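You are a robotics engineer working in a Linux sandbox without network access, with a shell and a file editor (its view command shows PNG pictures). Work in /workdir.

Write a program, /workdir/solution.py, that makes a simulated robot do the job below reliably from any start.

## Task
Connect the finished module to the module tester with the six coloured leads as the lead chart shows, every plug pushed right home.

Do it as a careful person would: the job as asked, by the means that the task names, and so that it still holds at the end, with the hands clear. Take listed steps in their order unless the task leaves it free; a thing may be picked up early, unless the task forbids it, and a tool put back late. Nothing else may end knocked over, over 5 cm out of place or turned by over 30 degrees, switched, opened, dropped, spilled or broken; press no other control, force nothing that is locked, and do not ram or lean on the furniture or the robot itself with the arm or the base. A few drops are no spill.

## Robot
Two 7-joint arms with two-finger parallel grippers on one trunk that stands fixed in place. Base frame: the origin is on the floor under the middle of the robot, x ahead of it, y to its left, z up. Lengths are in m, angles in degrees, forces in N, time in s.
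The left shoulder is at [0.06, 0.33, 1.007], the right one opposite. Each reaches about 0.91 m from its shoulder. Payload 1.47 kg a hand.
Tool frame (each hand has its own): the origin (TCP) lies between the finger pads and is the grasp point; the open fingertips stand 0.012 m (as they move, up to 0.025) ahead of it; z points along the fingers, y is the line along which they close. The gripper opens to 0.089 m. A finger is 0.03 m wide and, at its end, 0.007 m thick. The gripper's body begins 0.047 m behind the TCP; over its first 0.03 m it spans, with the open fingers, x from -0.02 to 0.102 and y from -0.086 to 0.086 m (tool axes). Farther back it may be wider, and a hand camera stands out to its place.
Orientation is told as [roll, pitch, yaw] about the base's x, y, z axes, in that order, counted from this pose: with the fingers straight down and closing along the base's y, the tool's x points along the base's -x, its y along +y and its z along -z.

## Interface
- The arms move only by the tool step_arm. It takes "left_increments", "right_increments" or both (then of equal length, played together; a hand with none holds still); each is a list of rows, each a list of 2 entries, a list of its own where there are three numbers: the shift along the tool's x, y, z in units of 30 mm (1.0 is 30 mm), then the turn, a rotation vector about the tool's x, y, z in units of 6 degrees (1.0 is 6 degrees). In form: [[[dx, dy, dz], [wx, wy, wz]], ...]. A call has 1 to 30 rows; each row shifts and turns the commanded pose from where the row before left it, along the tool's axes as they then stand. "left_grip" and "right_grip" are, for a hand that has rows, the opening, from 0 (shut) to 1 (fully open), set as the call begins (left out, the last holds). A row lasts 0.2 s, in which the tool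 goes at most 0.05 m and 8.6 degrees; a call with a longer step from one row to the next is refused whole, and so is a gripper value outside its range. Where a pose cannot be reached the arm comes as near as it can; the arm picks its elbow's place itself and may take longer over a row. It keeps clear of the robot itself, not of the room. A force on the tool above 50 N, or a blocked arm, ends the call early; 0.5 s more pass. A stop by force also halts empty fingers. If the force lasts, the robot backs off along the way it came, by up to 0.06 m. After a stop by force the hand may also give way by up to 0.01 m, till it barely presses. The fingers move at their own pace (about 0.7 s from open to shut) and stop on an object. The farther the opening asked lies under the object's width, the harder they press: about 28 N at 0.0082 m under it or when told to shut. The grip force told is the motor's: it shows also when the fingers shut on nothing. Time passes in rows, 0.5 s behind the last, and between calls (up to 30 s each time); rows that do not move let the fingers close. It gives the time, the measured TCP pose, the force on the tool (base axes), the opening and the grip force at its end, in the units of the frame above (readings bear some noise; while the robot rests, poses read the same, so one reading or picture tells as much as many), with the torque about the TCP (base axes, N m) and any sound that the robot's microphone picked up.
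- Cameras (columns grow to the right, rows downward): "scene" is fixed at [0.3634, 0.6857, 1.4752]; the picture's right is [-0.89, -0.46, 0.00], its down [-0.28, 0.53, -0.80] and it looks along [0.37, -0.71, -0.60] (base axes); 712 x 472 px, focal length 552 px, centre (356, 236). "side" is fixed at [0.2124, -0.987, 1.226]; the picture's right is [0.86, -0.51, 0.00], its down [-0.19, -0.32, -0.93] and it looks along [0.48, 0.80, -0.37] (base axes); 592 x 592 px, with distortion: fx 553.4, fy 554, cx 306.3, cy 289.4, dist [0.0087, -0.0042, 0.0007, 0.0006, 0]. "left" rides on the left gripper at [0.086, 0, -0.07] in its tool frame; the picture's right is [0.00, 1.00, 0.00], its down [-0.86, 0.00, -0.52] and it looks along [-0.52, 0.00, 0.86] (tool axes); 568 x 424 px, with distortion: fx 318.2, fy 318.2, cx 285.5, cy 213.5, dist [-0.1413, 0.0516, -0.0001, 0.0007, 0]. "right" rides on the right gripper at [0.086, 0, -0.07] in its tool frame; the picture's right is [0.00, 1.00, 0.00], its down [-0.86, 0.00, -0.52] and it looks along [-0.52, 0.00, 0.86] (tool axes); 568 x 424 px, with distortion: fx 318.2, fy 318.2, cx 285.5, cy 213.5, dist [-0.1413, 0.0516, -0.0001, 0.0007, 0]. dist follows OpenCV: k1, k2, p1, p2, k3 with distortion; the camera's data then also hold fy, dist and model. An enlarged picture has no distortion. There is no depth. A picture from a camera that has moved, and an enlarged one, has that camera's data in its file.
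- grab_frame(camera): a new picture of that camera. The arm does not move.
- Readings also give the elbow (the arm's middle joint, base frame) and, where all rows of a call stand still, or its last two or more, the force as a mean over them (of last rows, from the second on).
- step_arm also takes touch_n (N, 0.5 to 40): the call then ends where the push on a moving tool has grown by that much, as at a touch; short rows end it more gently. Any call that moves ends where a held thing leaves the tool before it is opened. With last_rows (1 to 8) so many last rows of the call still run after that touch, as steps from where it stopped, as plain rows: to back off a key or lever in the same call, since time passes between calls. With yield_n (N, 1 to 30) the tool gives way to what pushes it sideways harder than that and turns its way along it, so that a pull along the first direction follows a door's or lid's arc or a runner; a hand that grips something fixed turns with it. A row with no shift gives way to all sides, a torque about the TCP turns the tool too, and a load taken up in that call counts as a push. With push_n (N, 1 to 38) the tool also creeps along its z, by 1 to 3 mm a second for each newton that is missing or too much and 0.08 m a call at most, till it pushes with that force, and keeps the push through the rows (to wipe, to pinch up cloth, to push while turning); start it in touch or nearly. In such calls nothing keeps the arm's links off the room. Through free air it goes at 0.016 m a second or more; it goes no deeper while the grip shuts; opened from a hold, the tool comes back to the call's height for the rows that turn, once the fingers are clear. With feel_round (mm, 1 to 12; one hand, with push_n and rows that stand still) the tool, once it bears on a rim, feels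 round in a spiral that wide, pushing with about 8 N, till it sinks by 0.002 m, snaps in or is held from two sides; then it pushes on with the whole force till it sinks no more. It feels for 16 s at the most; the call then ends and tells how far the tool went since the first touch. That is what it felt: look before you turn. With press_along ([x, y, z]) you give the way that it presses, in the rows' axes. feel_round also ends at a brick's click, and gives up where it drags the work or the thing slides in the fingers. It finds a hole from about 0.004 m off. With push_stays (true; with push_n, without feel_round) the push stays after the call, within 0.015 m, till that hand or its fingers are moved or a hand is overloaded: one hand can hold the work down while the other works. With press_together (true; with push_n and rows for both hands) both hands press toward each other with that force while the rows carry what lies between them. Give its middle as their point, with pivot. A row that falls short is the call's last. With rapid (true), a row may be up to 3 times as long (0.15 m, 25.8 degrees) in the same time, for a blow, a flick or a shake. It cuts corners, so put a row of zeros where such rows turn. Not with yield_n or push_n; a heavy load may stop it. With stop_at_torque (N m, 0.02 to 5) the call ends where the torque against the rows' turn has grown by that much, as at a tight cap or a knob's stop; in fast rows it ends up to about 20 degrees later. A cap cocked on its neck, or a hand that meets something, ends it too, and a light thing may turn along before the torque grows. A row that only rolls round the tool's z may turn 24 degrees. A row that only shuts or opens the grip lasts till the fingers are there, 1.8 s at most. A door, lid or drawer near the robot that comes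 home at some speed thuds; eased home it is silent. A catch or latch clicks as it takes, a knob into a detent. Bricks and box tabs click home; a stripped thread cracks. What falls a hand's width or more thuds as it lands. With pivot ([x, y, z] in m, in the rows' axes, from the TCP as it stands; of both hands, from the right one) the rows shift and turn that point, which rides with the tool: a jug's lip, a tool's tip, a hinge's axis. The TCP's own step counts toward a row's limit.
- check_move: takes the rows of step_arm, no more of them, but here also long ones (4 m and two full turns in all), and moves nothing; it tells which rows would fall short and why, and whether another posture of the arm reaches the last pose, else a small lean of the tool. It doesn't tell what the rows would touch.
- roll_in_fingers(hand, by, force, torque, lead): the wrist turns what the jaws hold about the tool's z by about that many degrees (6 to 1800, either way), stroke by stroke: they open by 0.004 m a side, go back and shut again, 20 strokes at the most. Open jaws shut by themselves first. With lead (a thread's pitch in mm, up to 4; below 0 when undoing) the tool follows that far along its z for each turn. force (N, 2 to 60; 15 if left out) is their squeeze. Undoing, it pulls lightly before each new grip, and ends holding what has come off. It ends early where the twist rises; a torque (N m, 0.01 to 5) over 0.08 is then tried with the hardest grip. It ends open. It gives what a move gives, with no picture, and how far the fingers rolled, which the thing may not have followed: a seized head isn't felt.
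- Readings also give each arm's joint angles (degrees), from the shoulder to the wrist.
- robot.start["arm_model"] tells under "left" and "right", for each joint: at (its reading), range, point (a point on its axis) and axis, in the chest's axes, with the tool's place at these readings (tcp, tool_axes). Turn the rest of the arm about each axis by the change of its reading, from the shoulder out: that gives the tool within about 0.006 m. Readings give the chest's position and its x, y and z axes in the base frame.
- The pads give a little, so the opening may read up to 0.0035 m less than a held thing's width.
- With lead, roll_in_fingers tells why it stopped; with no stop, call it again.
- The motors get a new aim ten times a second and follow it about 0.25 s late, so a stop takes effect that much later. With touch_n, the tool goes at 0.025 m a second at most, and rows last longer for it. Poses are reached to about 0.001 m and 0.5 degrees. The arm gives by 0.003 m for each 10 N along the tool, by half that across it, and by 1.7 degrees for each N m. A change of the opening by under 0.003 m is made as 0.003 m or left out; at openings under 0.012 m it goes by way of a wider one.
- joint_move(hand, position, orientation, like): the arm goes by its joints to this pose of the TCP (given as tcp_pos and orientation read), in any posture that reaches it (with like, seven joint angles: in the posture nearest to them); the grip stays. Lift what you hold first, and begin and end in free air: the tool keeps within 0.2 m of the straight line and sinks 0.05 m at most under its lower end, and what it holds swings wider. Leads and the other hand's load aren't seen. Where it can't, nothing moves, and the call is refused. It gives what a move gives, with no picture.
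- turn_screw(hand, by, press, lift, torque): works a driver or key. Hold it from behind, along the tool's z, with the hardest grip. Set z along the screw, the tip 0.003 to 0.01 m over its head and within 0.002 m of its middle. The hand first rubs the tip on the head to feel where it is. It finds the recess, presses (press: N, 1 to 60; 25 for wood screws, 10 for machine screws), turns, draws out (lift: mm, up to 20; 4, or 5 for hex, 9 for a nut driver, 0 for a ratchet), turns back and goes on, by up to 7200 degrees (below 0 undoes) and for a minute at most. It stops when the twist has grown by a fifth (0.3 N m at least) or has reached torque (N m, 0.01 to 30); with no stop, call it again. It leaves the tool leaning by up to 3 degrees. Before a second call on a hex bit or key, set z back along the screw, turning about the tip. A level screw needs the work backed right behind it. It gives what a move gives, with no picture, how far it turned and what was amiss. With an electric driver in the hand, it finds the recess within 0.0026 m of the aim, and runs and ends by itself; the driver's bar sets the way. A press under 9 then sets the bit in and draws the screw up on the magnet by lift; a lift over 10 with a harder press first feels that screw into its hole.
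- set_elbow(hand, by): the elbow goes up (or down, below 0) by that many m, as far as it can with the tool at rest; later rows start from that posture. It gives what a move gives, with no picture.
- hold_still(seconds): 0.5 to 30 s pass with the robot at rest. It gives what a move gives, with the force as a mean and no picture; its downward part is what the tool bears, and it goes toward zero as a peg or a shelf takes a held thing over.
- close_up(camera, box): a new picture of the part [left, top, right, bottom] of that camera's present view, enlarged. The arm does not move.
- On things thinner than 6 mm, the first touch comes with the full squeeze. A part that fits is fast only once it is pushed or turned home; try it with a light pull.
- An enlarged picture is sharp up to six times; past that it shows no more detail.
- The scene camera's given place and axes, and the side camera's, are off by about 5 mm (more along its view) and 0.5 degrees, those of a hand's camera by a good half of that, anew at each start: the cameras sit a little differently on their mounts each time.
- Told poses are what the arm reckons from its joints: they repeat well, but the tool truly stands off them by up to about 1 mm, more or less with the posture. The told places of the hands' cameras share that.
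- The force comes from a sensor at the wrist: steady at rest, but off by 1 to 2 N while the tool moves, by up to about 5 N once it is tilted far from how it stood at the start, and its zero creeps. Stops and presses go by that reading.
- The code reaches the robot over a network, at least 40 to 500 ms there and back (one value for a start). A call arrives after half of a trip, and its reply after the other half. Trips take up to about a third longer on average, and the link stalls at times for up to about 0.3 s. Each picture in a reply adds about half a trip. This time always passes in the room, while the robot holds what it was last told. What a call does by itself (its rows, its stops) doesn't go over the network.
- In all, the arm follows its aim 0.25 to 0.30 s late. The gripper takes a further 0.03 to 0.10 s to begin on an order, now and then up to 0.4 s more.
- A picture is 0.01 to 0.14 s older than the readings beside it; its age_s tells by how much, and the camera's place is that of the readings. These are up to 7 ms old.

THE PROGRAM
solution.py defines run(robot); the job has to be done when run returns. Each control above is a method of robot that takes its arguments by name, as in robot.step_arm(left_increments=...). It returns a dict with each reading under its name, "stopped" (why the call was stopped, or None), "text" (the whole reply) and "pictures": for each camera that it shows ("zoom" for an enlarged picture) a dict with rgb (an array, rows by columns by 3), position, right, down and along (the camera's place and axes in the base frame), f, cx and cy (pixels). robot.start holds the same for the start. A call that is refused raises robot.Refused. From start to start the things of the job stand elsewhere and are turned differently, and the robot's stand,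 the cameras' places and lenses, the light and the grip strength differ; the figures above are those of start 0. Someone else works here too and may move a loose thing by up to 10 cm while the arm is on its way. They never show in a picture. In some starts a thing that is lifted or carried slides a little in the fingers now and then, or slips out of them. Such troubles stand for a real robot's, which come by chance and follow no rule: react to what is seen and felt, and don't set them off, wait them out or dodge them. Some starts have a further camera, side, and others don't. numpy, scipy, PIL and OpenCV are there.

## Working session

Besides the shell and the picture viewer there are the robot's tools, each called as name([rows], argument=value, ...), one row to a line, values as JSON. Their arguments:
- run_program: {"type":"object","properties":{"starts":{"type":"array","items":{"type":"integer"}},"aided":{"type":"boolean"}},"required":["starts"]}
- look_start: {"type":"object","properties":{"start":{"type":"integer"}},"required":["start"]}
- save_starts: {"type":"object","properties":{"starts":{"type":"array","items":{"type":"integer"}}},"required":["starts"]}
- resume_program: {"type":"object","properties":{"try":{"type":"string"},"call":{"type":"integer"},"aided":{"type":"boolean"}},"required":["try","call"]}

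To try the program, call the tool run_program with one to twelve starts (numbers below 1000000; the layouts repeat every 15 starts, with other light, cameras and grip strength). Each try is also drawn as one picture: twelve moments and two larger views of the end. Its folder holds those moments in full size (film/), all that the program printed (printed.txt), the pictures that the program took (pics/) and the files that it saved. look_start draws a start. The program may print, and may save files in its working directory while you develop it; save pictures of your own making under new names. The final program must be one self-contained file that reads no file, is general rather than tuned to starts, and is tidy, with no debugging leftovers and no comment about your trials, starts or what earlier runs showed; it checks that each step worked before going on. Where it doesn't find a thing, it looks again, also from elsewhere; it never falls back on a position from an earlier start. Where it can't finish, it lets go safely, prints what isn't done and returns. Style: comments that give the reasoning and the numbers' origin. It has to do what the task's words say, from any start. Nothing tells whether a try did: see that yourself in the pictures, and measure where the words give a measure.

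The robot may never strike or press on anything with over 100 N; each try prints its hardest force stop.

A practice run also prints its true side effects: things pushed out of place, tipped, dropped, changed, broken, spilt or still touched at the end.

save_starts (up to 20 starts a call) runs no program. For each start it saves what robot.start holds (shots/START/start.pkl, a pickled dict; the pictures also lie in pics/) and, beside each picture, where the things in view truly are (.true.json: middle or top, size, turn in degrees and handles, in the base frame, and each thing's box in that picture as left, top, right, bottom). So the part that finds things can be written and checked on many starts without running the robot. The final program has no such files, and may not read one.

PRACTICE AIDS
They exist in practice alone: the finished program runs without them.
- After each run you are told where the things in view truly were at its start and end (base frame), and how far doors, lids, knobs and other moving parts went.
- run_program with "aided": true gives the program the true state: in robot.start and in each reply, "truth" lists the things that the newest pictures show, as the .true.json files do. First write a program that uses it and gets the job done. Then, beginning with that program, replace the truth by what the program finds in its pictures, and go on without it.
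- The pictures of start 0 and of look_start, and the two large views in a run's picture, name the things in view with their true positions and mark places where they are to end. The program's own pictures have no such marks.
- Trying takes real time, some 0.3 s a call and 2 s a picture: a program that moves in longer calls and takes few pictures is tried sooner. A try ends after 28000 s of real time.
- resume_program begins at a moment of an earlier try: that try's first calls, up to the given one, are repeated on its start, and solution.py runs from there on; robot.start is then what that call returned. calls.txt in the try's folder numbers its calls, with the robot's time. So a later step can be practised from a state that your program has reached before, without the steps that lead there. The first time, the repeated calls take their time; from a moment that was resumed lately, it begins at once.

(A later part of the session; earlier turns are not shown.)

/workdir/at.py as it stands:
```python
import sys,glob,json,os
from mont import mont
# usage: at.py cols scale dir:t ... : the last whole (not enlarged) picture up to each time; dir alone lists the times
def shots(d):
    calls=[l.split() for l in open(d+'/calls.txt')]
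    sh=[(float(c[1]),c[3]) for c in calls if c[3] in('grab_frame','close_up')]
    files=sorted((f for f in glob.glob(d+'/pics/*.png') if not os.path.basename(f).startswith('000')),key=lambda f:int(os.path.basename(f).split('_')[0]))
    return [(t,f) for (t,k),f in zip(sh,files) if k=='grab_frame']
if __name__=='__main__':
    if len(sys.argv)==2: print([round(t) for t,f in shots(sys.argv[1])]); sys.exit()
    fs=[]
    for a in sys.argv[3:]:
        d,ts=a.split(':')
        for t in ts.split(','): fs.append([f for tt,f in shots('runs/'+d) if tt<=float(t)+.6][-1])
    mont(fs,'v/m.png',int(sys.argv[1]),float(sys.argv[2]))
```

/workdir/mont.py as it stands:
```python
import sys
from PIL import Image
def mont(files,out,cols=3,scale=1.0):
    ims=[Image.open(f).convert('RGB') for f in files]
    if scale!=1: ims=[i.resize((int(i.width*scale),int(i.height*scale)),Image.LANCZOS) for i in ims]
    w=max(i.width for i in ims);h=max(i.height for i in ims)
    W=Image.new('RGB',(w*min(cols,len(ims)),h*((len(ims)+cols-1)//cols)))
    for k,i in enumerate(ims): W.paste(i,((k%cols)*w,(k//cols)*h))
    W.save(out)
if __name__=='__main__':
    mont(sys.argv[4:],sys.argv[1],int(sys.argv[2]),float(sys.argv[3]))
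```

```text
 2154 s  The right hand takes the red plug for the module by its body, to lay it at [ 0.594 -0.131].
 2238 s  The right hand takes the red plug for the tester by its body, to lay it at [ 0.617 -0.39 ].
 2299 s  The right hand takes the red plug for the tester by its rear, to plug it in.
 2384 s  The left hand takes the red plug for the module by its rear, to plug it in.
 2501 s  Looking again: the blue plug is not in the module.
 2540 s  Looking again: the blue plug is not in the tester.
 2558 s  Looking again: no plug of the blue lead can be taken.
 2561 s  Looking again: no plug of the blue lead can be taken.
 2565 s  Lifting the blue lead clear of the others.
 2568 s  Lifting the blue lead clear of the others.
 2571 s  Looking again: no plug of the blue lead can be taken.
 2574 s  Looking again: no plug of the blue lead can be taken.
 2578 s  Lifting the blue lead clear of the others.
 2581 s  Lifting the blue lead clear of the others.
 2584 s  Looking again: no plug of the blue lead can be taken.
 2588 s  Looking again: no plug of the blue lead can be taken.
 2626 s  Looking again: the blue plug is not in the module.
 2664 s  Looking again: the blue plug is not in the tester.
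 2672 s  Looking again: no plug of the blue lead can be taken.
 2683 s  Looking again: no plug of the blue lead can be taken.
 2687 s  Lifting the blue lead clear of the others.
 2689 s  Lifting the blue lead clear of the others.
 2693 s  Looking again: no plug of the blue lead can be taken.
 2696 s  Looking again: no plug of the blue lead can be taken.
 2700 s  Lifting the blue lead clear of the others.
 2702 s  Lifting the blue lead clear of the others.
 2706 s  Looking again: no plug of the blue lead can be taken.
 2709 s  Looking again: no plug of the blue lead can be taken.
 2747 s  Looking again: the blue plug is not in the module.
 2786 s  Looking again: the blue plug is not in the tester.
 2800 s  Not done: blue in B1, blue in V1.

start 21: the program ran to its end; ended at 1563 s after 733 calls; force stops 0; side effects: none; picture: runs/027_start21/film.png
truly, at the start (base frame, m): black test lead middle [0.639, 0.241, 0.743]; black test plug middle [0.619, 0.114, 0.747], turned 158.0 degrees; black test plug middle [0.567, 0.135, 0.747], turned 158.0 degrees; blue test lead middle [0.738, 0.468, 0.743]; blue test plug middle [0.824, 0.475, 0.747], turned -52.0 degrees; blue test plug middle [0.859, 0.431, 0.747], turned -52.0 degrees; green test lead middle [0.693, -0.257, 0.743]; green test plug middle [0.818, -0.228, 0.747], turned -90.0 degrees; green test plug middle [0.818, -0.284, 0.747], turned -90.0 degrees; yellow test lead middle [0.627, 0.42, 0.743]; yellow test plug middle [0.752, 0.446, 0.747], turned -92.0 degrees; yellow test plug middle [0.753, 0.393, 0.747], turned -90.0 degrees; red test lead middle [0.781, -0.325, 0.743]; red test plug middle [0.912, -0.341, 0.747], turned -124.0 degrees; red test plug middle [0.88, -0.387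, 0.747], turned -124.0 degrees; white test lead middle [0.577, -0.125, 0.743]
truly, at the end (base frame, m): black test lead middle [0.616, 0.151, 0.774]; black test plug middle [0.709, 0.3, 0.785], turned 89.0 degrees; black test plug middle [0.676, -0.008, 0.785], turned 90.0 degrees; blue test lead middle [0.608, 0.124, 0.77]; blue test plug middle [0.708, 0.262, 0.785], turned -91.0 degrees; blue test plug middle [0.676, -0.046, 0.785], turned -90.0 degrees; green test lead middle [0.602, 0.073, 0.766]; green test plug middle [0.708, 0.224, 0.785], turned -91.0 degrees; green test plug middle [0.676, -0.084, 0.785], turned -90.0 degrees; yellow test lead middle [0.602, 0.037, 0.765]; yellow test plug middle [0.707, 0.186, 0.785], turned -91.0 degrees; yellow test plug middle [0.676, -0.122, 0.785], turned -90.0 degrees; red test lead middle [0.601, -0.004, 0.77]; red test plug middle [0.706, 0.148, 0.785], turned -92.0 degrees; red test plug middle [0.676, -0.16, 0.785], turned -90.0 degrees; white test lead middle [0.573, 0.087, 0.755]
   99 s  The left hand takes the black plug for the module by its body, to lay it at [0.65  0.259].
  151 s  The left hand takes the white plug for the module by its rear, to plug it in.
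  223 s  The left hand takes the white plug for the tester by its rear, to plug it in.
  300 s  The left hand takes the black plug for the tester by its body, to lay it at [0.602 0.077].
  354 s  The right hand takes the black plug for the tester by its rear, to plug it in.
  432 s  The left hand takes the black plug for the module by its rear, to plug it in.
  496 s  The right hand takes the green plug for the module by its body, to lay it at [ 0.602 -0.049].
  557 s  The right hand takes the green plug for the tester by its rear, to plug it in.
  632 s  The left hand takes the green plug for the module by its rear, to plug it in.
  704 s  The left hand takes the yellow plug for the tester by its rear, to lay it at [0.667 0.147].
  760 s  The left hand takes the yellow plug for the module by its rear, to plug it in.
  836 s  The right hand takes the yellow plug for the tester by its rear, to plug it in.
  844 s  Looking again: the yellow plug needs another grip.
  851 s  The left hand takes the yellow plug for the tester by its rear, to plug it in.
  858 s  Looking again: the yellow plug needs another grip.
  863 s  The left hand takes the yellow plug for the tester by its body, to lay it at [ 0.602 -0.119].
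  924 s  The right hand takes the yellow plug for the tester by its rear, to plug it in.
  996 s  The left hand takes the blue plug for the tester by its body, to lay it at [0.657 0.14 ].
 1067 s  The left hand takes the blue plug for the module by its body, to lay it at [0.661 0.42 ].
 1122 s  The left hand takes the blue plug for the module by its rear, to plug it in.
 1194 s  The right hand takes the blue plug for the tester by its rear, to plug it in.
 1201 s  Looking again: the blue plug needs another grip.
 1208 s  The left hand takes the blue plug for the tester by its rear, to plug it in.
 1275 s  The right hand takes the red plug for the module by its body, to lay it at [0.602 0.056].
 1354 s  The right hand takes the red plug for the tester by its body, to lay it at [ 0.617 -0.196].
 1407 s  The right hand takes the red plug for the tester by its rear, to plug it in.
 1467 s  The left hand takes the red plug for the module by its rear, to plug it in.
 1564 s  All twelve plugs were seen right home; the widest gap is 0.7 mm.

start 35: the program ran to its end; ended at 2187 s after 900 calls; force stops 0; side effects: none; picture: runs/027_start35/film.png
truly, at the start (base frame, m): black test lead middle [0.663, 0.184, 0.743]; black test plug middle [0.644, 0.055, 0.747], turned 159.0 degrees; black test plug middle [0.593, 0.078, 0.747], turned 158.0 degrees; blue test lead middle [0.676, 0.436, 0.743]; blue test plug middle [0.786, 0.507, 0.747], turned -69.0 degrees; blue test plug middle [0.8, 0.456, 0.747], turned -71.0 degrees; green test lead middle [0.592, -0.332, 0.746]; green test plug middle [0.71, -0.283, 0.748], turned -85.0 degrees; green test plug middle [0.722, -0.356, 0.748], turned -98.0 degrees; yellow test lead middle [0.642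, 0.384, 0.744]; yellow test plug middle [0.771, 0.381, 0.747], turned -97.0 degrees; yellow test plug middle [0.758, 0.333, 0.747], turned -102.0 degrees; red test lead middle [0.677, -0.4, 0.743]; red test plug middle [0.805, -0.391, 0.747], turned -98.0 degrees; red test plug middle [0.797, -0.447, 0.747], turned -98.0 degrees; white test lead middle [0.599, -0.295, 0.745]
truly, at the end (base frame, m): black test lead middle [0.594, 0.098, 0.765]; black test plug middle [0.705, 0.242, 0.785], turned 88.0 degrees; black test plug middle [0.671, -0.052, 0.785], turned -90.0 degrees; blue test lead middle [0.595, 0.06, 0.765]; blue test plug middle [0.708, 0.204, 0.785], turned -85.0 degrees; blue test plug middle [0.671, -0.09, 0.785], turned -90.0 degrees; green test lead middle [0.603, 0.024, 0.769]; green test plug middle [0.672, -0.128, 0.785], turned -90.0 degrees; green test plug middle [0.712, 0.166, 0.785], turned -85.0 degrees; yellow test lead middle [0.598, -0.016, 0.772]; yellow test plug middle [0.67, -0.166, 0.785], turned 89.0 degrees; yellow test plug middle [0.714, 0.128, 0.785], turned 95.0 degrees; red test lead middle [0.6, -0.053, 0.77]; red test plug middle [0.718, 0.09, 0.785], turned -85.0 degrees; red test plug middle [0.672, -0.204, 0.785], turned -90.0 degrees; white test lead middle [0.584, 0.05, 0.758]
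5].
  476 s  The left hand takes the white plug for the module by its rear, to plug it in.
  560 s  The right hand takes the white plug for the tester by its rear, to plug it in.
  634 s  The left hand takes the black plug for the tester by its body, to lay it at [0.597 0.026].
  695 s  The right hand takes the black plug for the tester by its rear, to plug it in.
  765 s  The right hand takes the green plug for the module by its body, to lay it at [ 0.598 -0.093].
  838 s  The right hand takes the green plug for the tester by its rear, to plug it in.
  914 s  The left hand takes the green plug for the module by its rear, to plug it in.
  995 s  The left hand takes the yellow plug for the tester by its body, to lay it at [0.676 0.096].
 1060 s  The left hand takes the yellow plug for the module by its rear, to plug it in.
 1160 s  The left hand takes the yellow plug for the tester by its cone, to lay it at [ 0.598 -0.177].
 1187 s  Looking again: the yellow plug was not gripped cleanly.
 1198 s  The left hand takes the yellow plug for the tester by its cone, to lay it at [ 0.598 -0.177].
 1216 s  Looking again: the fingers do not get down to the yellow plug.
 1216 s  Looking again: no plug of the yellow lead can be taken.
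 1283 s  Looking again: a plug of the yellow lead was not found.
 1292 s  Lifting the yellow lead clear of the others.
 1292 s  The left hand takes the yellow plug for the module by its rear, to lay it at [0.797 0.343].
 1406 s  The left hand takes the yellow plug for the tester by its body, to lay it at [0.676 0.096].
 1471 s  The left hand takes the yellow plug for the module by its rear, to plug it in.
 1573 s  The right hand takes the yellow plug for the tester by its rear, to plug it in.
 1669 s  The left hand takes the blue plug for the tester by its body, to lay it at [0.669 0.082].
 1742 s  The left hand takes the blue plug for the module by its rear, to plug it in.
 1815 s  The right hand takes the blue plug for the tester by its rear, to plug it in.
 1824 s  Looking again: the blue plug needs another grip.
 1831 s  The left hand takes the blue plug for the tester by its rear, to plug it in.
 1908 s  The right hand takes the red plug for the module by its body, to lay it at [0.632 0.026].
 1983 s  The right hand takes the red plug for the tester by its rear, to plug it in.
 2064 s  The left hand takes the red plug for the module by its rear, to plug it in.
 2187 s  All twelve plugs were seen right home; the widest gap is 0.4 mm.

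start 47: the program ran to its end; ended at 1603 s after 761 calls; force stops 0; side effects: none; picture: runs/027_start47/film.png
truly, at the start (base frame, m): black test lead middle [0.567, 0.15, 0.743]; black test plug middle [0.586, 0.023, 0.747], turned 176.0 degrees; black test plug middle [0.53, 0.027, 0.747], turned 176.0 degrees; blue test lead middle [0.766, 0.391, 0.743]; blue test plug middle [0.889, 0.356, 0.747], turned -119.0 degrees; blue test plug middle [0.862, 0.306, 0.747], turned -119.0 degrees; green test lead middle [0.679, -0.333, 0.745]; green test plug middle [0.809, -0.325, 0.747], turned -102.0 degrees; green test plug middle [0.796, -0.38, 0.747], turned -103.0 degrees; yellow test lead middle [0.661, 0.316, 0.743]; yellow test plug middle [0.79, 0.319, 0.747], turned -102.0 degrees; yellow test plug middle [0.778, 0.264, 0.747], turned -102.0 degrees; red test lead middle [0.575, -0.378, 0.743]; red test plug middle [0.697, -0.417, 0.747], turned -120.0 degrees; red test plug middle [0.669, -0.465, 0.747], turned -120.0 degrees; white test lead middle [0.648, -0.312, 0.744]
truly, at the end (base frame, m): black test lead middle [0.572, 0.031, 0.768]; black test plug middle [0.637, 0.189, 0.785], turned -87.0 degrees; black test plug middle [0.693, -0.11, 0.785], turned -93.0 degrees; blue test lead middle [0.571, -0.005, 0.77]; blue test plug middle [0.638, 0.151, 0.785], turned -88.0 degrees; blue test plug middle [0.691, -0.148, 0.785], turned -93.0 degrees; green test lead middle [0.572, -0.045, 0.77]; green test plug middle [0.64, 0.113, 0.785], turned 92.0 degrees; yellow test lead middle [0.571, -0.08, 0.766]; yellow test plug middle [0.641, 0.075, 0.785], turned -88.0 degrees; yellow test plug middle [0.688, -0.224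, 0.785], turned -93.0 degrees; red test lead middle [0.571, -0.12, 0.768]; red test plug middle [0.642, 0.037, 0.785], turned -88.0 degrees; red test plug middle [0.686, -0.262, 0.785], turned -93.0 degrees; white test lead middle [0.553, -0.057, 0.757]; white test plug middle [0.643, -0.001, 0.785], turned -88.0 degrees
   83 s  Lifting the green lead clear of the others.
   83 s  The right hand takes the green plug for the module by its body, to lay it at [ 0.803 -0.393].
  214 s  The left hand takes the black plug for the module by its body, to lay it at [0.578 0.152].
  260 s  The left hand takes the black plug for the module by its rear, to plug it in.
  325 s  The left hand takes the black plug for the tester by its body, to lay it at [0.581 0.082].
  377 s  The right hand takes the white plug for the module by its body, to lay it at [ 0.635 -0.107].
  426 s  The right hand takes the white plug for the module by its rear, to plug it in.
  491 s  The right hand takes the white plug for the tester by its rear, to plug it in.
  561 s  The right hand takes the black plug for the tester by its rear, to plug it in.
  637 s  The right hand takes the green plug for the module by its body, to lay it at [0.602 0.047].
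  711 s  The right hand takes the green plug for the tester by its rear, to plug it in.
  743 s  Looking again: the green plug did not get there.
  772 s  The right hand takes the green plug for the tester by its rear, to plug it in.
  839 s  The left hand takes the green plug for the module by its rear, to plug it in.
  902 s  The left hand takes the yellow plug for the tester by its body, to lay it at [0.602 0.04 ].
  965 s  The left hand takes the yellow plug for the module by its rear, to plug it in.
 1043 s  The right hand takes the yellow plug for the tester by its cone, to lay it at [ 0.613 -0.233].
 1052 s  Looking again: the yellow plug needs another grip.
 1064 s  The right hand takes the yellow plug for the tester by its cone, to lay it at [ 0.613 -0.233].
 1117 s  The right hand takes the yellow plug for the tester by its rear, to plug it in.
 1178 s  The left hand takes the blue plug for the tester by its body, to lay it at [0.593 0.026].
 1244 s  The left hand takes the blue plug for the module by its rear, to plug it in.
 1311 s  The right hand takes the blue plug for the tester by its rear, to plug it in.
 1376 s  The right hand takes the red plug for the module by its body, to lay it at [ 0.605 -0.044].
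 1441 s  The right hand takes the red plug for the tester by its rear, to plug it in.
 1510 s  The left hand takes the red plug for the module by its rear, to plug it in.
 1603 s  All twelve plugs were seen right home; the widest gap is -0.2 mm.

start 33: the program ran to its end; ended at 1626 s after 699 calls; force stops 0; side effects: none; picture: runs/027_start33/film.png
truly, at the start (base frame, m): black test lead middle [0.58, 0.213, 0.745]; black test plug middle [0.62, 0.089, 0.747], turned -175.0 degrees; black test plug middle [0.563, 0.087, 0.747], turned -171.0 degrees; blue test lead middle [0.757, 0.344, 0.743]; blue test plug middle [0.865, 0.33, 0.747], turned -86.0 degrees; blue test plug middle [0.869, 0.274, 0.747], turned -87.0 degrees; green test lead middle [0.669, -0.322, 0.743]; green test plug middle [0.8, -0.325, 0.747], turned -108.0 degrees; green test plug middle [0.783, -0.378, 0.747], turned -108.0 degrees; yellow test lead middle [0.629, 0.28, 0.743]; yellow test plug middle [0.747, 0.319, 0.747], turned -86.0 degrees; yellow test plug middle [0.76, 0.264, 0.747], turned -86.0 degrees; red test lead middle [0.581, -0.501, 0.743]; red test plug middle [0.693, -0.437, 0.747], turned -73.0 degrees; red test plug middle [0.709, -0.49, 0.747], turned -73.0 degrees; white test lead middle [0.573, -0.157, 0.743]
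truly, at the end (base frame, m): black test lead middle [0.559, 0.04, 0.765]; black test plug middle [0.647, 0.195, 0.785], turned -90.0 degrees; black test plug middle [0.65, -0.113, 0.785], turned -90.0 degrees; blue test lead middle [0.559, 0.006, 0.767]; blue test plug middle [0.646, 0.157, 0.785], turned -90.0 degrees; blue test plug middle [0.65, -0.151, 0.785], turned -90.0 degrees; green test lead middle [0.557, -0.034, 0.768]; green test plug middle [0.646, 0.119, 0.785], turned -90.0 degrees; green test plug middle [0.65, -0.189, 0.785], turned -90.0 degrees; yellow test lead middle [0.557, -0.072, 0.771]; yellow test plug middle [0.65, -0.227, 0.785], turned 90.0 degrees; yellow test plug middle [0.646, 0.081, 0.785], turned 90.0 degrees; red test lead middle [0.557, -0.112, 0.769]; red test plug middle [0.645, 0.043, 0.785], turned -91.0 degrees; red test plug middle [0.65, -0.265, 0.785], turned -90.0 degrees; white test lead middle [0.528, -0.035, 0.753]
  100 s  Lifting the yellow lead clear of the others.
  100 s  The left hand takes the yellow plug for the module by its body, to lay it at [0.751 0.295].
  231 s  The left hand takes the white plug for the module by its rear, to plug it in.
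  300 s  The right hand takes the white plug for the tester by its rear, to plug it in.
  377 s  The right hand takes the black plug for the tester by its rear, to plug it in.
  450 s  The left hand takes the black plug for the module by its rear, to plug it in.
  525 s  The right hand takes the green plug for the module by its body, to lay it at [0.586 0.056].
  603 s  The left hand takes the green plug for the module by its rear, to plug it in.
  673 s  The right hand takes the green plug for the tester by its rear, to plug it in.
  747 s  The left hand takes the blue plug for the tester by its body, to lay it at [0.606 0.056].
  819 s  The left hand takes the blue plug for the module by its rear, to plug it in.
  907 s  The right hand takes the blue plug for the tester by its rear, to plug it in.
  984 s  The left hand takes the yellow plug for the tester by its body, to lay it at [0.606 0.049].
 1050 s  The left hand takes the yellow plug for the module by its rear, to plug it in.
 1225 s  The left hand takes the yellow plug for the tester by its cone, to lay it at [ 0.577 -0.224].
 1234 s  Looking again: the yellow plug needs another grip.
 1247 s  The left hand takes the yellow plug for the tester by its cone, to lay it at [ 0.577 -0.224].
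 1302 s  The right hand takes the yellow plug for the tester by its rear, to plug it in.
 1370 s  The right hand takes the red plug for the module by its body, to lay it at [ 0.606 -0.035].
 1440 s  The right hand takes the red plug for the tester by its rear, to plug it in.
 1515 s  The left hand takes the red plug for the module by its rear, to plug it in.
 1626 s  All twelve plugs were seen right home; the widest gap is -0.1 mm.

start 37: the program ran to its end; ended at 1847 s after 847 calls; force stops 0; side effects: none; picture: runs/027_start37/film.png
truly, at the start (base frame, m): black test lead middle [0.597, 0.219, 0.744]; black test plug middle [0.634, 0.101, 0.747], turned -176.0 degrees; black test plug middle [0.579, 0.087, 0.747], turned -179.0 degrees; blue test lead middle [0.786, 0.271, 0.743]; blue test plug middle [0.89, 0.342, 0.747], turned -63.0 degrees; blue test plug middle [0.915, 0.291, 0.747], turned -63.0 degrees; green test lead middle [0.654, -0.342, 0.743]; green test plug middle [0.781, -0.323, 0.747], turned -94.0 degrees; green test plug middle [0.777, -0.378, 0.747], turned -92.0 degrees; yellow test lead middle [0.56, 0.345, 0.743]; yellow test plug middle [0.689, 0.338, 0.747], turned -106.0 degrees; yellow test plug middle [0.672, 0.287, 0.748], turned -101.0 degrees; red test lead middle [0.583, -0.475, 0.743]; red test plug middle [0.701, -0.425, 0.747], turned -80.0 degrees; red test plug middle [0.711, -0.481, 0.747], turned -80.0 degrees; white test lead middle [0.583, -0.291, 0.744]
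truly, at the end (base frame, m): black test lead middle [0.601, 0.027, 0.77]; black test plug middle [0.66, 0.195, 0.785], turned -86.0 degrees; black test plug middle [0.676, -0.114, 0.785], turned 95.0 degrees; blue test lead middle [0.597, 0.002, 0.775]; blue test plug middle [0.663, 0.157, 0.785], turned 95.0 degrees; blue test plug middle [0.68, -0.152, 0.785], turned 94.0 degrees; green test lead middle [0.589, -0.045, 0.767]; green test plug middle [0.683, -0.19, 0.785], turned 95.0 degrees; green test plug middle [0.665, 0.119, 0.785], turned 95.0 degrees; yellow test lead middle [0.591, -0.07, 0.767]; yellow test plug middle [0.686, -0.228, 0.785], turned 94.0 degrees; yellow test plug middle [0.668, 0.082, 0.785], turned -86.0 degrees; red test lead middle [0.591, -0.118, 0.768]; red test plug middle [0.671, 0.044, 0.785], turned -86.0 degrees; red test plug middle [0.689, -0.266, 0.785], turned -85.0 degrees; white test lead middle [0.555, -0.043, 0.754]
f the others.
  177 s  The right hand takes the green plug for the module by its body, to lay it at [ 0.826 -0.365].
  308 s  The right hand takes the white plug for the module by its body, to lay it at [ 0.615 -0.083].
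  363 s  The left hand takes the white plug for the module by its rear, to plug it in.
  425 s  The right hand takes the white plug for the tester by its rear, to plug it in.
  492 s  The left hand takes the black plug for the tester by its body, to lay it at [0.597 0.036].
  544 s  The right hand takes the black plug for the tester by its rear, to plug it in.
  609 s  The left hand takes the black plug for the module by its rear, to plug it in.
  688 s  The right hand takes the green plug for the module by its body, to lay it at [0.629 0.057].
  763 s  The left hand takes the green plug for the module by its rear, to plug it in.
  826 s  The right hand takes the green plug for the tester by its rear, to plug it in.
  889 s  The left hand takes the blue plug for the tester by its body, to lay it at [0.632 0.043].
  962 s  The left hand takes the blue plug for the module by its rear, to plug it in.
  992 s  Looking again: the blue plug did not get there.
 1027 s  The left hand takes the blue plug for the module by its rear, to plug it in.
 1100 s  The blue plug stands 4.1 mm out of the module: pushing it again.
 1139 s  The right hand takes the blue plug for the tester by its rear, to plug it in.
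 1290 s  The left hand takes the yellow plug for the tester by its body, to lay it at [0.622 0.036].
 1356 s  The left hand takes the yellow plug for the module by its rear, to plug it in.
 1434 s  The right hand takes the yellow plug for the tester by its rear, to plug it in.
 1451 s  Looking again: the fingers do not get down to the yellow plug.
 1457 s  The right hand takes the yellow plug for the tester by its body, to lay it at [ 0.609 -0.223].
 1482 s  Looking again: the fingers do not get down to the yellow plug.
 1493 s  The right hand takes the yellow plug for the tester by its cone, to lay it at [ 0.609 -0.223].
 1555 s  The right hand takes the yellow plug for the tester by its rear, to plug it in.
 1618 s  The right hand takes the red plug for the module by its body, to lay it at [ 0.635 -0.034].
 1683 s  The right hand takes the red plug for the tester by its rear, to plug it in.
 1746 s  The left hand takes the red plug for the module by its rear, to plug it in.
 1847 s  All twelve plugs were seen right home; the widest gap is 0.3 mm.

start 42: the program ran to its end; ended at 3411 s after 1325 calls; force stops 0; side effects: none; picture: runs/027_start42/film.png
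truly, at the start (base frame, m): black test lead middle [0.623, 0.154, 0.743]; black test plug middle [0.599, 0.028, 0.747], turned 157.0 degrees; black test plug middle [0.547, 0.05, 0.747], turned 157.0 degrees; blue test lead middle [0.559, 0.431, 0.743]; blue test plug middle [0.683, 0.462, 0.747], turned -89.0 degrees; blue test plug middle [0.684, 0.406, 0.747], turned -89.0 degrees; green test lead middle [0.728, -0.406, 0.743]; green test plug middle [0.844, -0.354, 0.747], turned -75.0 degrees; green test plug middle [0.859, -0.408, 0.747], turned -75.0 degrees; yellow test lead middle [0.551, 0.311, 0.743]; yellow test plug middle [0.678, 0.332, 0.747], turned -93.0 degrees; yellow test plug middle [0.675, 0.277, 0.747], turned -93.0 degrees; red test lead middle [0.608, -0.494, 0.743]; red test plug middle [0.728, -0.447, 0.747], turned -81.0 degrees; red test plug middle [0.736, -0.502, 0.747], turned -81.0 degrees; white test lead middle [0.537, -0.225, 0.743]
truly, at the end (base frame, m): black test lead middle [0.601, 0.038, 0.771]; black test plug middle [0.658, -0.117, 0.785], turned -89.0 degrees; black test plug middle [0.677, 0.19, 0.785], turned -89.0 degrees; blue test lead middle [0.578, 0.001, 0.767]; blue test plug middle [0.678, 0.152, 0.785], turned -89.0 degrees; blue test plug middle [0.659, -0.155, 0.785], turned -89.0 degrees; green test lead middle [0.578, -0.036, 0.766]; green test plug middle [0.678, 0.114, 0.785], turned -89.0 degrees; green test plug middle [0.66, -0.193, 0.785], turned -89.0 degrees; yellow test lead middle [0.579, -0.073, 0.77]; yellow test plug middle [0.661, -0.231, 0.785], turned 91.0 degrees; yellow test plug middle [0.679, 0.076, 0.785], turned 91.0 degrees; red test lead middle [0.58, -0.114, 0.769]; red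 test plug middle [0.679, 0.038, 0.785], turned -89.0 degrees; red test plug middle [0.663, -0.269, 0.785], turned -89.0 degrees; white test lead middle [0.549, -0.028, 0.756]
1770 s  The left hand takes the yellow plug for the tester by its body, to lay it at [0.64  0.045].
 1840 s  The left hand takes the yellow plug for the module by its rear, to plug it in.
 1996 s  The right hand takes the yellow plug for the tester by its cone, to lay it at [ 0.588 -0.228].
 2011 s  Looking again: the yellow plug needs another grip.
 2032 s  The left hand takes the yellow plug for the tester by its cone, to lay it at [ 0.588 -0.228].
 2068 s  Looking again: the yellow plug did not get there.
 2183 s  Looking again: a plug of the yellow lead was not found.
 2196 s  The left hand takes the blue plug for the tester by its rear, to lay it at [0.641 0.031].
 2260 s  The left hand takes the blue plug for the module by its rear, to plug it in.
 2354 s  The right hand takes the blue plug for the tester by its rear, to plug it in.
 2452 s  The right hand takes the red plug for the module by its body, to lay it at [ 0.589 -0.235].
 2517 s  The right hand takes the red plug for the tester by its rear, to plug it in.
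 2600 s  The left hand takes the red plug for the module by its rear, to plug it in.
 2703 s  The yellow plug stands 1.6 mm out of the module: pushing it again.
 2770 s  Looking again: the yellow plug is not in the tester.
 2861 s  The left hand takes the yellow plug for the tester by its cone, to lay it at [ 0.585 -0.053].
 2872 s  Looking again: the yellow plug needs another grip.
 2884 s  The left hand takes the yellow plug for the tester by its cone, to lay it at [ 0.62  -0.032].
 2927 s  Looking again: the yellow plug did not get there.
 2957 s  The right hand takes the yellow plug for the tester by its body, to lay it at [ 0.585 -0.032].
 2967 s  Looking again: the yellow plug needs another grip.
 2986 s  The left hand takes the yellow plug for the tester by its cone, to lay it at [ 0.585 -0.032].
 3008 s  Looking again: the fingers do not get down to the yellow plug.
 3008 s  Looking again: no plug of the yellow lead can be taken.
 3014 s  Lifting the yellow lead clear of the others.
 3014 s  The left hand takes the yellow plug for the module by its rear, to lay it at [0.785 0.29 ].
 3134 s  The left hand takes the yellow plug for the tester by its cone, to lay it at [ 0.585 -0.032].
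 3201 s  The left hand takes the yellow plug for the module by its rear, to plug it in.
 3281 s  The right hand takes the yellow plug for the tester by its rear, to plug it in.
 3410 s  All twelve plugs were seen right home; the widest gap is -0.1 mm.

start 43: the program ran to its end; ended at 1524 s after 720 calls; force stops 0; side effects: none; picture: runs/027_start43/film.png
truly, at the start (base frame, m): black test lead middle [0.505, 0.018, 0.738]; black test plug middle [0.589, -0.078, 0.747], turned -152.0 degrees; black test plug middle [0.539, -0.105, 0.747], turned -152.0 degrees; blue test lead middle [0.771, 0.291, 0.743]; blue test plug middle [0.897, 0.316, 0.747], turned -91.0 degrees; blue test plug middle [0.896, 0.26, 0.747], turned -91.0 degrees; green test lead middle [0.652, -0.458, 0.743]; green test plug middle [0.776, -0.424, 0.747], turned -87.0 degrees; green test plug middle [0.779, -0.48, 0.747], turned -87.0 degrees; yellow test lead middle [0.581, 0.137, 0.743]; yellow test plug middle [0.679, 0.22, 0.747], turned -62.0 degrees; yellow test plug middle [0.705, 0.171, 0.747], turned -62.0 degrees; red test lead middle [0.692, -0.609, 0.743]; red test plug middle [0.802, -0.542, 0.747], turned -71.0 degrees; red test plug middle [0.82, -0.596, 0.747], turned -71.0 degrees; white test lead middle [0.557, -0.358, 0.743]
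truly, at the end (base frame, m): black test lead middle [0.585, -0.064, 0.766]; black test plug middle [0.671, 0.093, 0.785], turned -86.0 degrees; black test plug middle [0.68, -0.217, 0.785], turned -92.0 degrees; blue test lead middle [0.585, -0.101, 0.768]; blue test plug middle [0.673, 0.056, 0.785], turned -86.0 degrees; blue test plug middle [0.679, -0.255, 0.785], turned -92.0 degrees; green test lead middle [0.586, -0.138, 0.767]; green test plug middle [0.676, 0.018, 0.785], turned -86.0 degrees; green test plug middle [0.679, -0.293, 0.785], turned -92.0 degrees; yellow test lead middle [0.588, -0.175, 0.765]; yellow test plug middle [0.679, -0.02, 0.785], turned -86.0 degrees; yellow test plug middle [0.678, -0.331, 0.785], turned -92.0 degrees; red test lead middle [0.588, -0.215, 0.769]; red test plug middle [0.681, -0.058, 0.785], turned -87.0 degrees; red test plug middle [0.677, -0.369, 0.785], turned -91.0 degrees; white test lead middle [0.562, -0.13, 0.757]
  102 s  The left hand takes the black plug for the module by its rear, to plug it in.
  171 s  The right hand takes the black plug for the tester by its body, to lay it at [ 0.618 -0.01 ].
  226 s  The right hand takes the white plug for the module by its body, to lay it at [ 0.621 -0.164].
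  275 s  The right hand takes the white plug for the module by its rear, to plug it in.
  341 s  The right hand takes the white plug for the tester by its rear, to plug it in.
  405 s  The right hand takes the black plug for the tester by its rear, to plug it in.
  480 s  The right hand takes the green plug for the module by its body, to lay it at [ 0.62  -0.045].
  558 s  The left hand takes the green plug for the module by its rear, to plug it in.
  619 s  The right hand takes the green plug for the tester by its rear, to plug it in.
  684 s  The left hand takes the yellow plug for the tester by its body, to lay it at [ 0.64  -0.052].
  744 s  The left hand takes the yellow plug for the module by its rear, to plug it in.
  818 s  The right hand takes the yellow plug for the tester by its cone, to lay it at [ 0.604 -0.325].
  831 s  Looking again: the yellow plug needs another grip.
  842 s  The right hand takes the yellow plug for the tester by its cone, to lay it at [ 0.604 -0.325].
  892 s  The right hand takes the yellow plug for the tester by its rear, to plug it in.
  961 s  The left hand takes the blue plug for the tester by its body, to lay it at [ 0.642 -0.059].
 1035 s  The left hand takes the blue plug for the module by its rear, to plug it in.
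 1112 s  The right hand takes the blue plug for the tester by its body, to lay it at [ 0.642 -0.136].
 1119 s  Looking again: the blue plug needs another grip.
 1124 s  The right hand takes the blue plug for the tester by its cone, to lay it at [ 0.642 -0.136].
 1166 s  The right hand takes the blue plug for the tester by its rear, to plug it in.
 1233 s  The right hand takes the red plug for the module by its body, to lay it at [ 0.642 -0.136].
 1306 s  The right hand takes the red plug for the tester by its body, to lay it at [ 0.618 -0.402].
 1359 s  The right hand takes the red plug for the tester by its rear, to plug it in.
 1419 s  The right hand takes the red plug for the module by its rear, to plug it in.
 1523 s  All twelve plugs were seen right home; the widest gap is 0.9 mm.

start 44: the program ran to its end; ended at 1521 s after 694 calls; force stops 0; side effects: none; picture: runs/027_start44/film.png
truly, at the start (base frame, m): black test lead middle [0.589, 0.272, 0.743]; black test plug middle [0.594, 0.155, 0.747], turned 157.0 degrees; black test plug middle [0.542, 0.177, 0.747], turned 157.0 degrees; blue test lead middle [0.652, 0.53, 0.743]; blue test plug middle [0.781, 0.526, 0.747], turned -105.0 degrees; blue test plug middle [0.767, 0.471, 0.747], turned -105.0 degrees; green test lead middle [0.748, -0.31, 0.743]; green test plug middle [0.865, -0.256, 0.747], turned -77.0 degrees; green test plug middle [0.877, -0.31, 0.747], turned -77.0 degrees; yellow test lead middle [0.66, 0.379, 0.743]; yellow test plug middle [0.778, 0.429, 0.747], turned -79.0 degrees; yellow test plug middle [0.789, 0.374, 0.747], turned -79.0 degrees; red test lead middle [0.61, -0.446, 0.743]; red test plug middle [0.714, -0.372, 0.747], turned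 -67.0 degrees; red test plug middle [0.736, -0.424, 0.747], turned -67.0 degrees; white test lead middle [0.566, -0.131, 0.743]
truly, at the end (base frame, m): black test lead middle [0.563, 0.141, 0.767]; black test plug middle [0.634, 0.29, 0.785], turned -88.0 degrees; black test plug middle [0.672, -0.004, 0.785], turned -93.0 degrees; blue test lead middle [0.557, 0.101, 0.768]; blue test plug middle [0.635, 0.252, 0.785], turned -88.0 degrees; blue test plug middle [0.67, -0.042, 0.785], turned -92.0 degrees; green test lead middle [0.557, 0.062, 0.765]; green test plug middle [0.636, 0.214, 0.785], turned -88.0 degrees; green test plug middle [0.669, -0.08, 0.785], turned -93.0 degrees; yellow test lead middle [0.56, 0.023, 0.771]; yellow test plug middle [0.667, -0.118, 0.785], turned 87.0 degrees; yellow test plug middle [0.637, 0.176, 0.785], turned 92.0 degrees; red test lead middle [0.557, -0.013, 0.767]; red test plug middle [0.638, 0.139, 0.785], turned -88.0 degrees; red test plug middle [0.666, -0.156, 0.785], turned -93.0 degrees; white test lead middle [0.538, 0.052, 0.755]
   92 s  Lifting the yellow lead clear of the others.
   92 s  The left hand takes the yellow plug for the module by its body, to lay it at [0.76  0.391].
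  221 s  The left hand takes the white plug for the module by its rear, to plug it in.
  290 s  The left hand takes the white plug for the tester by its rear, to plug it in.
  367 s  The left hand takes the black plug for the tester by its body, to lay it at [ 0.598 -0.017].
  419 s  The right hand takes the black plug for the tester by its rear, to plug it in.
  483 s  The left hand takes the black plug for the module by its body, to lay it at [0.577 0.207].
  534 s  The left hand takes the black plug for the module by its rear, to plug it in.
  600 s  The right hand takes the green plug for the module by its body, to lay it at [ 0.596 -0.045].
  664 s  The right hand takes the green plug for the tester by its rear, to plug it in.
  740 s  Looking again: the right arm did not get there (out of reach).
  749 s  The left hand takes the green plug for the module by its rear, to plug it in.
  826 s  The left hand takes the yellow plug for the tester by its body, to lay it at [0.6   0.137].
  881 s  The left hand takes the yellow plug for the module by its rear, to plug it in.
  970 s  The right hand takes the yellow plug for the tester by its cone, to lay it at [ 0.593 -0.129].
 1023 s  The right hand takes the yellow plug for the tester by its rear, to plug it in.
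 1084 s  The left hand takes the blue plug for the tester by its body, to lay it at [0.601 0.06 ].
 1150 s  The left hand takes the blue plug for the module by its rear, to plug it in.
 1220 s  The right hand takes the blue plug for the tester by its rear, to plug it in.
 1284 s  The right hand takes the red plug for the module by its body, to lay it at [0.591 0.074].
 1350 s  The right hand takes the red plug for the tester by its rear, to plug it in.
 1412 s  The left hand takes the red plug for the module by its rear, to plug it in.
 1521 s  All twelve plugs were seen right home; the widest gap is 0.1 mm.

start 40: the program ran to its end; ended at 1658 s after 741 calls; force stops 0; side effects: none; picture: runs/027_start40/film.png
truly, at the start (base frame, m): black test lead middle [0.557, 0.082, 0.743]; black test plug middle [0.594, -0.041, 0.747], turned -176.0 degrees; black test plug middle [0.538, -0.045, 0.747], turned -176.0 degrees; blue test lead middle [0.663, 0.364, 0.744]; blue test plug middle [0.786, 0.404, 0.747], turned -83.0 degrees; blue test plug middle [0.789, 0.349, 0.748], turned -86.0 degrees; green test lead middle [0.715, -0.38, 0.743]; green test plug middle [0.844, -0.385, 0.747], turned -105.0 degrees; green test plug middle [0.829, -0.44, 0.747], turned -105.0 degrees; yellow test lead middle [0.751, 0.301, 0.743]; yellow test plug middle [0.876, 0.271, 0.747], turned -116.0 degrees; yellow test plug middle [0.851, 0.22, 0.747], turned -117.0 degrees; red test lead middle [0.638, -0.466, 0.743]; red test plug middle [0.764, -0.49, 0.747], turned -113.0 degrees; red test plug middle [0.741, -0.542, 0.747], turned -113.0 degrees; white test lead middle [0.563, -0.287, 0.743]
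truly, at the end (base frame, m): black test lead middle [0.573, -0.002, 0.764]; black test plug middle [0.672, 0.142, 0.785], turned -87.0 degrees; black test plug middle [0.663, -0.152, 0.785], turned -92.0 degrees; blue test lead middle [0.572, -0.041, 0.765]; blue test plug middle [0.673, 0.104, 0.785], turned -88.0 degrees; blue test plug middle [0.662, -0.19, 0.785], turned -92.0 degrees; green test lead middle [0.572, -0.079, 0.766]; green test plug middle [0.675, 0.066, 0.785], turned -88.0 degrees; green test plug middle [0.661, -0.228, 0.785], turned -92.0 degrees; yellow test lead middle [0.572, -0.115, 0.767]; yellow test plug middle [0.676, 0.028, 0.785], turned -88.0 degrees; yellow test plug middle [0.66, -0.266, 0.785], turned -92.0 degrees; red test lead middle [0.572, -0.155, 0.769]; red test plug middle [0.677, -0.009, 0.785], turned -89.0 degrees; red test plug middle [0.659, -0.304, 0.785], turned -92.0 degrees; white test lead middle [0.551, -0.074, 0.756]
   98 s  The left hand takes the black plug for the module by its body, to lay it at [0.616 0.102].
  146 s  The left hand takes the black plug for the module by its rear, to plug it in.
  212 s  The right hand takes the black plug for the tester by its body, to lay it at [0.617 0.039].
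  273 s  The left hand takes the white plug for the module by its rear, to plug it in.
  362 s  The white plug stands 2.0 mm out of the module: pushing it again.
  402 s  The right hand takes the white plug for the tester by its rear, to plug it in.
  476 s  The right hand takes the black plug for the tester by its rear, to plug it in.
  550 s  The right hand takes the green plug for the module by its body, to lay it at [0.604 0.011].
  626 s  The right hand takes the green plug for the tester by its rear, to plug it in.
  690 s  The left hand takes the green plug for the module by its rear, to plug it in.
  760 s  The left hand takes the blue plug for the tester by its body, to lay it at [ 0.639 -0.003].
  833 s  The left hand takes the blue plug for the module by its rear, to plug it in.
  922 s  The right hand takes the blue plug for the tester by its rear, to plug it in.
 1012 s  The left hand takes the yellow plug for the tester by its body, to lay it at [ 0.639 -0.003].
 1077 s  The left hand takes the yellow plug for the module by its rear, to plug it in.
 1157 s  The right hand takes the yellow plug for the tester by its cone, to lay it at [ 0.586 -0.276].
 1219 s  The right hand takes the yellow plug for the tester by its rear, to plug it in.
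 1290 s  The right hand takes the red plug for the module by its body, to lay it at [ 0.625 -0.073].
 1363 s  The right hand takes the red plug for the tester by its rear, to plug it in.
 1427 s  The right hand takes the red plug for the module by its rear, to plug it in.
 1441 s  Looking again: the fingers do not get down to the red plug.
 1444 s  The right hand takes the red plug for the module by its rear, to lay it at [ 0.64 -0.01].
 1476 s  Looking again: the red plug did not get there.
 1505 s  The right hand takes the red plug for the module by its body, to lay it at [ 0.63  -0.017].
 1556 s  The right hand takes the red plug for the module by its rear, to plug it in.
 1658 s  All twelve plugs were seen right home; the widest gap is 0.1 mm.
```

```bash
cd /workdir && head -60 runs/027_start30/printed.txt; python at.py runs/027_start30 | head -100
```

```text
  116 s  Lifting the green lead clear of the others.
  116 s  The right hand takes the green plug for the module by its body, to lay it at [ 0.834 -0.459].
  264 s  The right hand takes the black plug for the module by its body, to lay it at [0.614 0.058].
  344 s  The right hand takes the white plug for the module by its body, to lay it at [ 0.602 -0.152].
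  402 s  The right hand takes the white plug for the module by its rear, to plug it in.
  479 s  The right hand takes the white plug for the tester by its rear, to plug it in.
  562 s  The right hand takes the black plug for the module by its body, to lay it at [0.614 0.03 ].
  589 s  Looking again: the black plug was not gripped cleanly.
  605 s  The left hand takes the black plug for the module by its pin, to lay it at [0.614 0.03 ].
  614 s  Looking again: the black plug needs another grip.
  633 s  The right hand takes the black plug for the tester by its cone, to lay it at [ 0.594 -0.131].
  648 s  Looking again: the black plug needs another grip.
  663 s  The right hand takes the black plug for the tester by its pin, to lay it at [ 0.594 -0.131].
  696 s  Looking again: the fingers do not get down to the black plug.
  708 s  The right hand takes the black plug for the tester by its pin, to lay it at [ 0.594 -0.131].
  752 s  Looking again: the black plug did not get there.
  773 s  Lifting the black lead clear of the others.
  776 s  Lifting the black lead clear of the others.
  811 s  The right hand takes the black plug for the tester by its cone, to lay it at [ 0.602 -0.229].
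  864 s  Looking again: the black plug did not get there.
  897 s  The right hand takes the black plug for the tester by its rear, to plug it in.
  988 s  The left hand takes the black plug for the module by its rear, to plug it in.
 1072 s  The right hand takes the green plug for the module by its body, to lay it at [ 0.631 -0.04 ].
 1159 s  The right hand takes the green plug for the tester by its body, to lay it at [ 0.617 -0.348].
 1222 s  The right hand takes the green plug for the tester by its rear, to plug it in.
 1315 s  The left hand takes the green plug for the module by its rear, to plug it in.
 1410 s  The left hand takes the yellow plug for the tester by its body, to lay it at [ 0.631 -0.047].
 1479 s  The left hand takes the yellow plug for the module by its rear, to plug it in.
 1625 s  Looking again: no plug of the yellow lead can be taken.
 1675 s  Looking again: no plug of the yellow lead can be taken.
 1687 s  Lifting the yellow lead clear of the others.
 1687 s  The left hand takes the yellow plug for the module by its rear, to lay it at [0.774 0.197].
 1811 s  The left hand takes the yellow plug for the tester by its rear, to lay it at [ 0.631 -0.054].
 1875 s  The left hand takes the yellow plug for the module by its rear, to plug it in.
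 1964 s  The right hand takes the yellow plug for the tester by its cone, to lay it at [ 0.602 -0.32 ].
 2032 s  The right hand takes the yellow plug for the tester by its rear, to plug it in.
 2107 s  Looking again: no plug of the blue lead can be taken.
 2110 s  Looking again: no plug of the blue lead can be taken.
 2114 s  Lifting the blue lead clear of the others.
 2117 s  Lifting the blue lead clear of the others.
 2120 s  Looking again: no plug of the blue lead can be taken.
 2124 s  Looking again: no plug of the blue lead can be taken.
 2128 s  Lifting the blue lead clear of the others.
 2131 s  Lifting the blue lead clear of the others.
 2134 s  Looking again: no plug of the blue lead can be taken.
 2137 s  Looking again: no plug of the blue lead can be taken.
 2154 s  The right hand takes the red plug for the module by its body, to lay it at [ 0.594 -0.131].
 2238 s  The right hand takes the red plug for the tester by its body, to lay it at [ 0.617 -0.39 ].
 2299 s  The right hand takes the red plug for the tester by its rear, to plug it in.
 2384 s  The left hand takes the red plug for the module by its rear, to plug it in.
 2501 s  Looking again: the blue plug is not in the module.
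 2540 s  Looking again: the blue plug is not in the tester.
 2558 s  Looking again: no plug of the blue lead can be taken.
 2561 s  Looking again: no plug of the blue lead can be taken.
 2565 s  Lifting the blue lead clear of the others.
 2568 s  Lifting the blue lead clear of the others.
 2571 s  Looking again: no plug of the blue lead can be taken.
 2574 s  Looking again: no plug of the blue lead can be taken.
 2578 s  Lifting the blue lead clear of the others.
 2581 s  Lifting the blue lead clear of the others.
[14, 17, 20, 24, 28, 31, 34, 44, 47, 50, 53, 58, 61, 64, 74, 86, 90, 103, 108, 112, 116, 218, 230, 234, 246, 251, 256, 264, 327, 341, 344, 403, 480, 558, 562, 597, 624, 664, 709, 759, 773, 777, 790, 802, 807, 811, 880, 892, 897, 981, 1067, 1073, 1156, 1160, 1223, 1309, 1406, 1411, 1480, 1580, 1583, 1587, 1601, 1604, 1616, 1620, 1625, 1631, 1634, 1638, 1651, 1655, 1666, 1670, 1676, 1688, 1784, 1795, 1806, 1811, 1876, 1959, 1964, 2032, 2107, 2110, 2115, 2117, 2121, 2124, 2129, 2131, 2135, 2138, 2150, 2155, 2234, 2239, 2300, 2376, 2476, 2502, 2517, 2541, 2558, 2561, 2565, 2568, 2572, 2575, 2579, 2581, 2585, 2588, 2600, 2626, 2642, 2665, 2683, 2687, 2690, 2694, 2696, 2700, 2703, 2707, 2710, 2721, 2748, 2764, 2787]
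```

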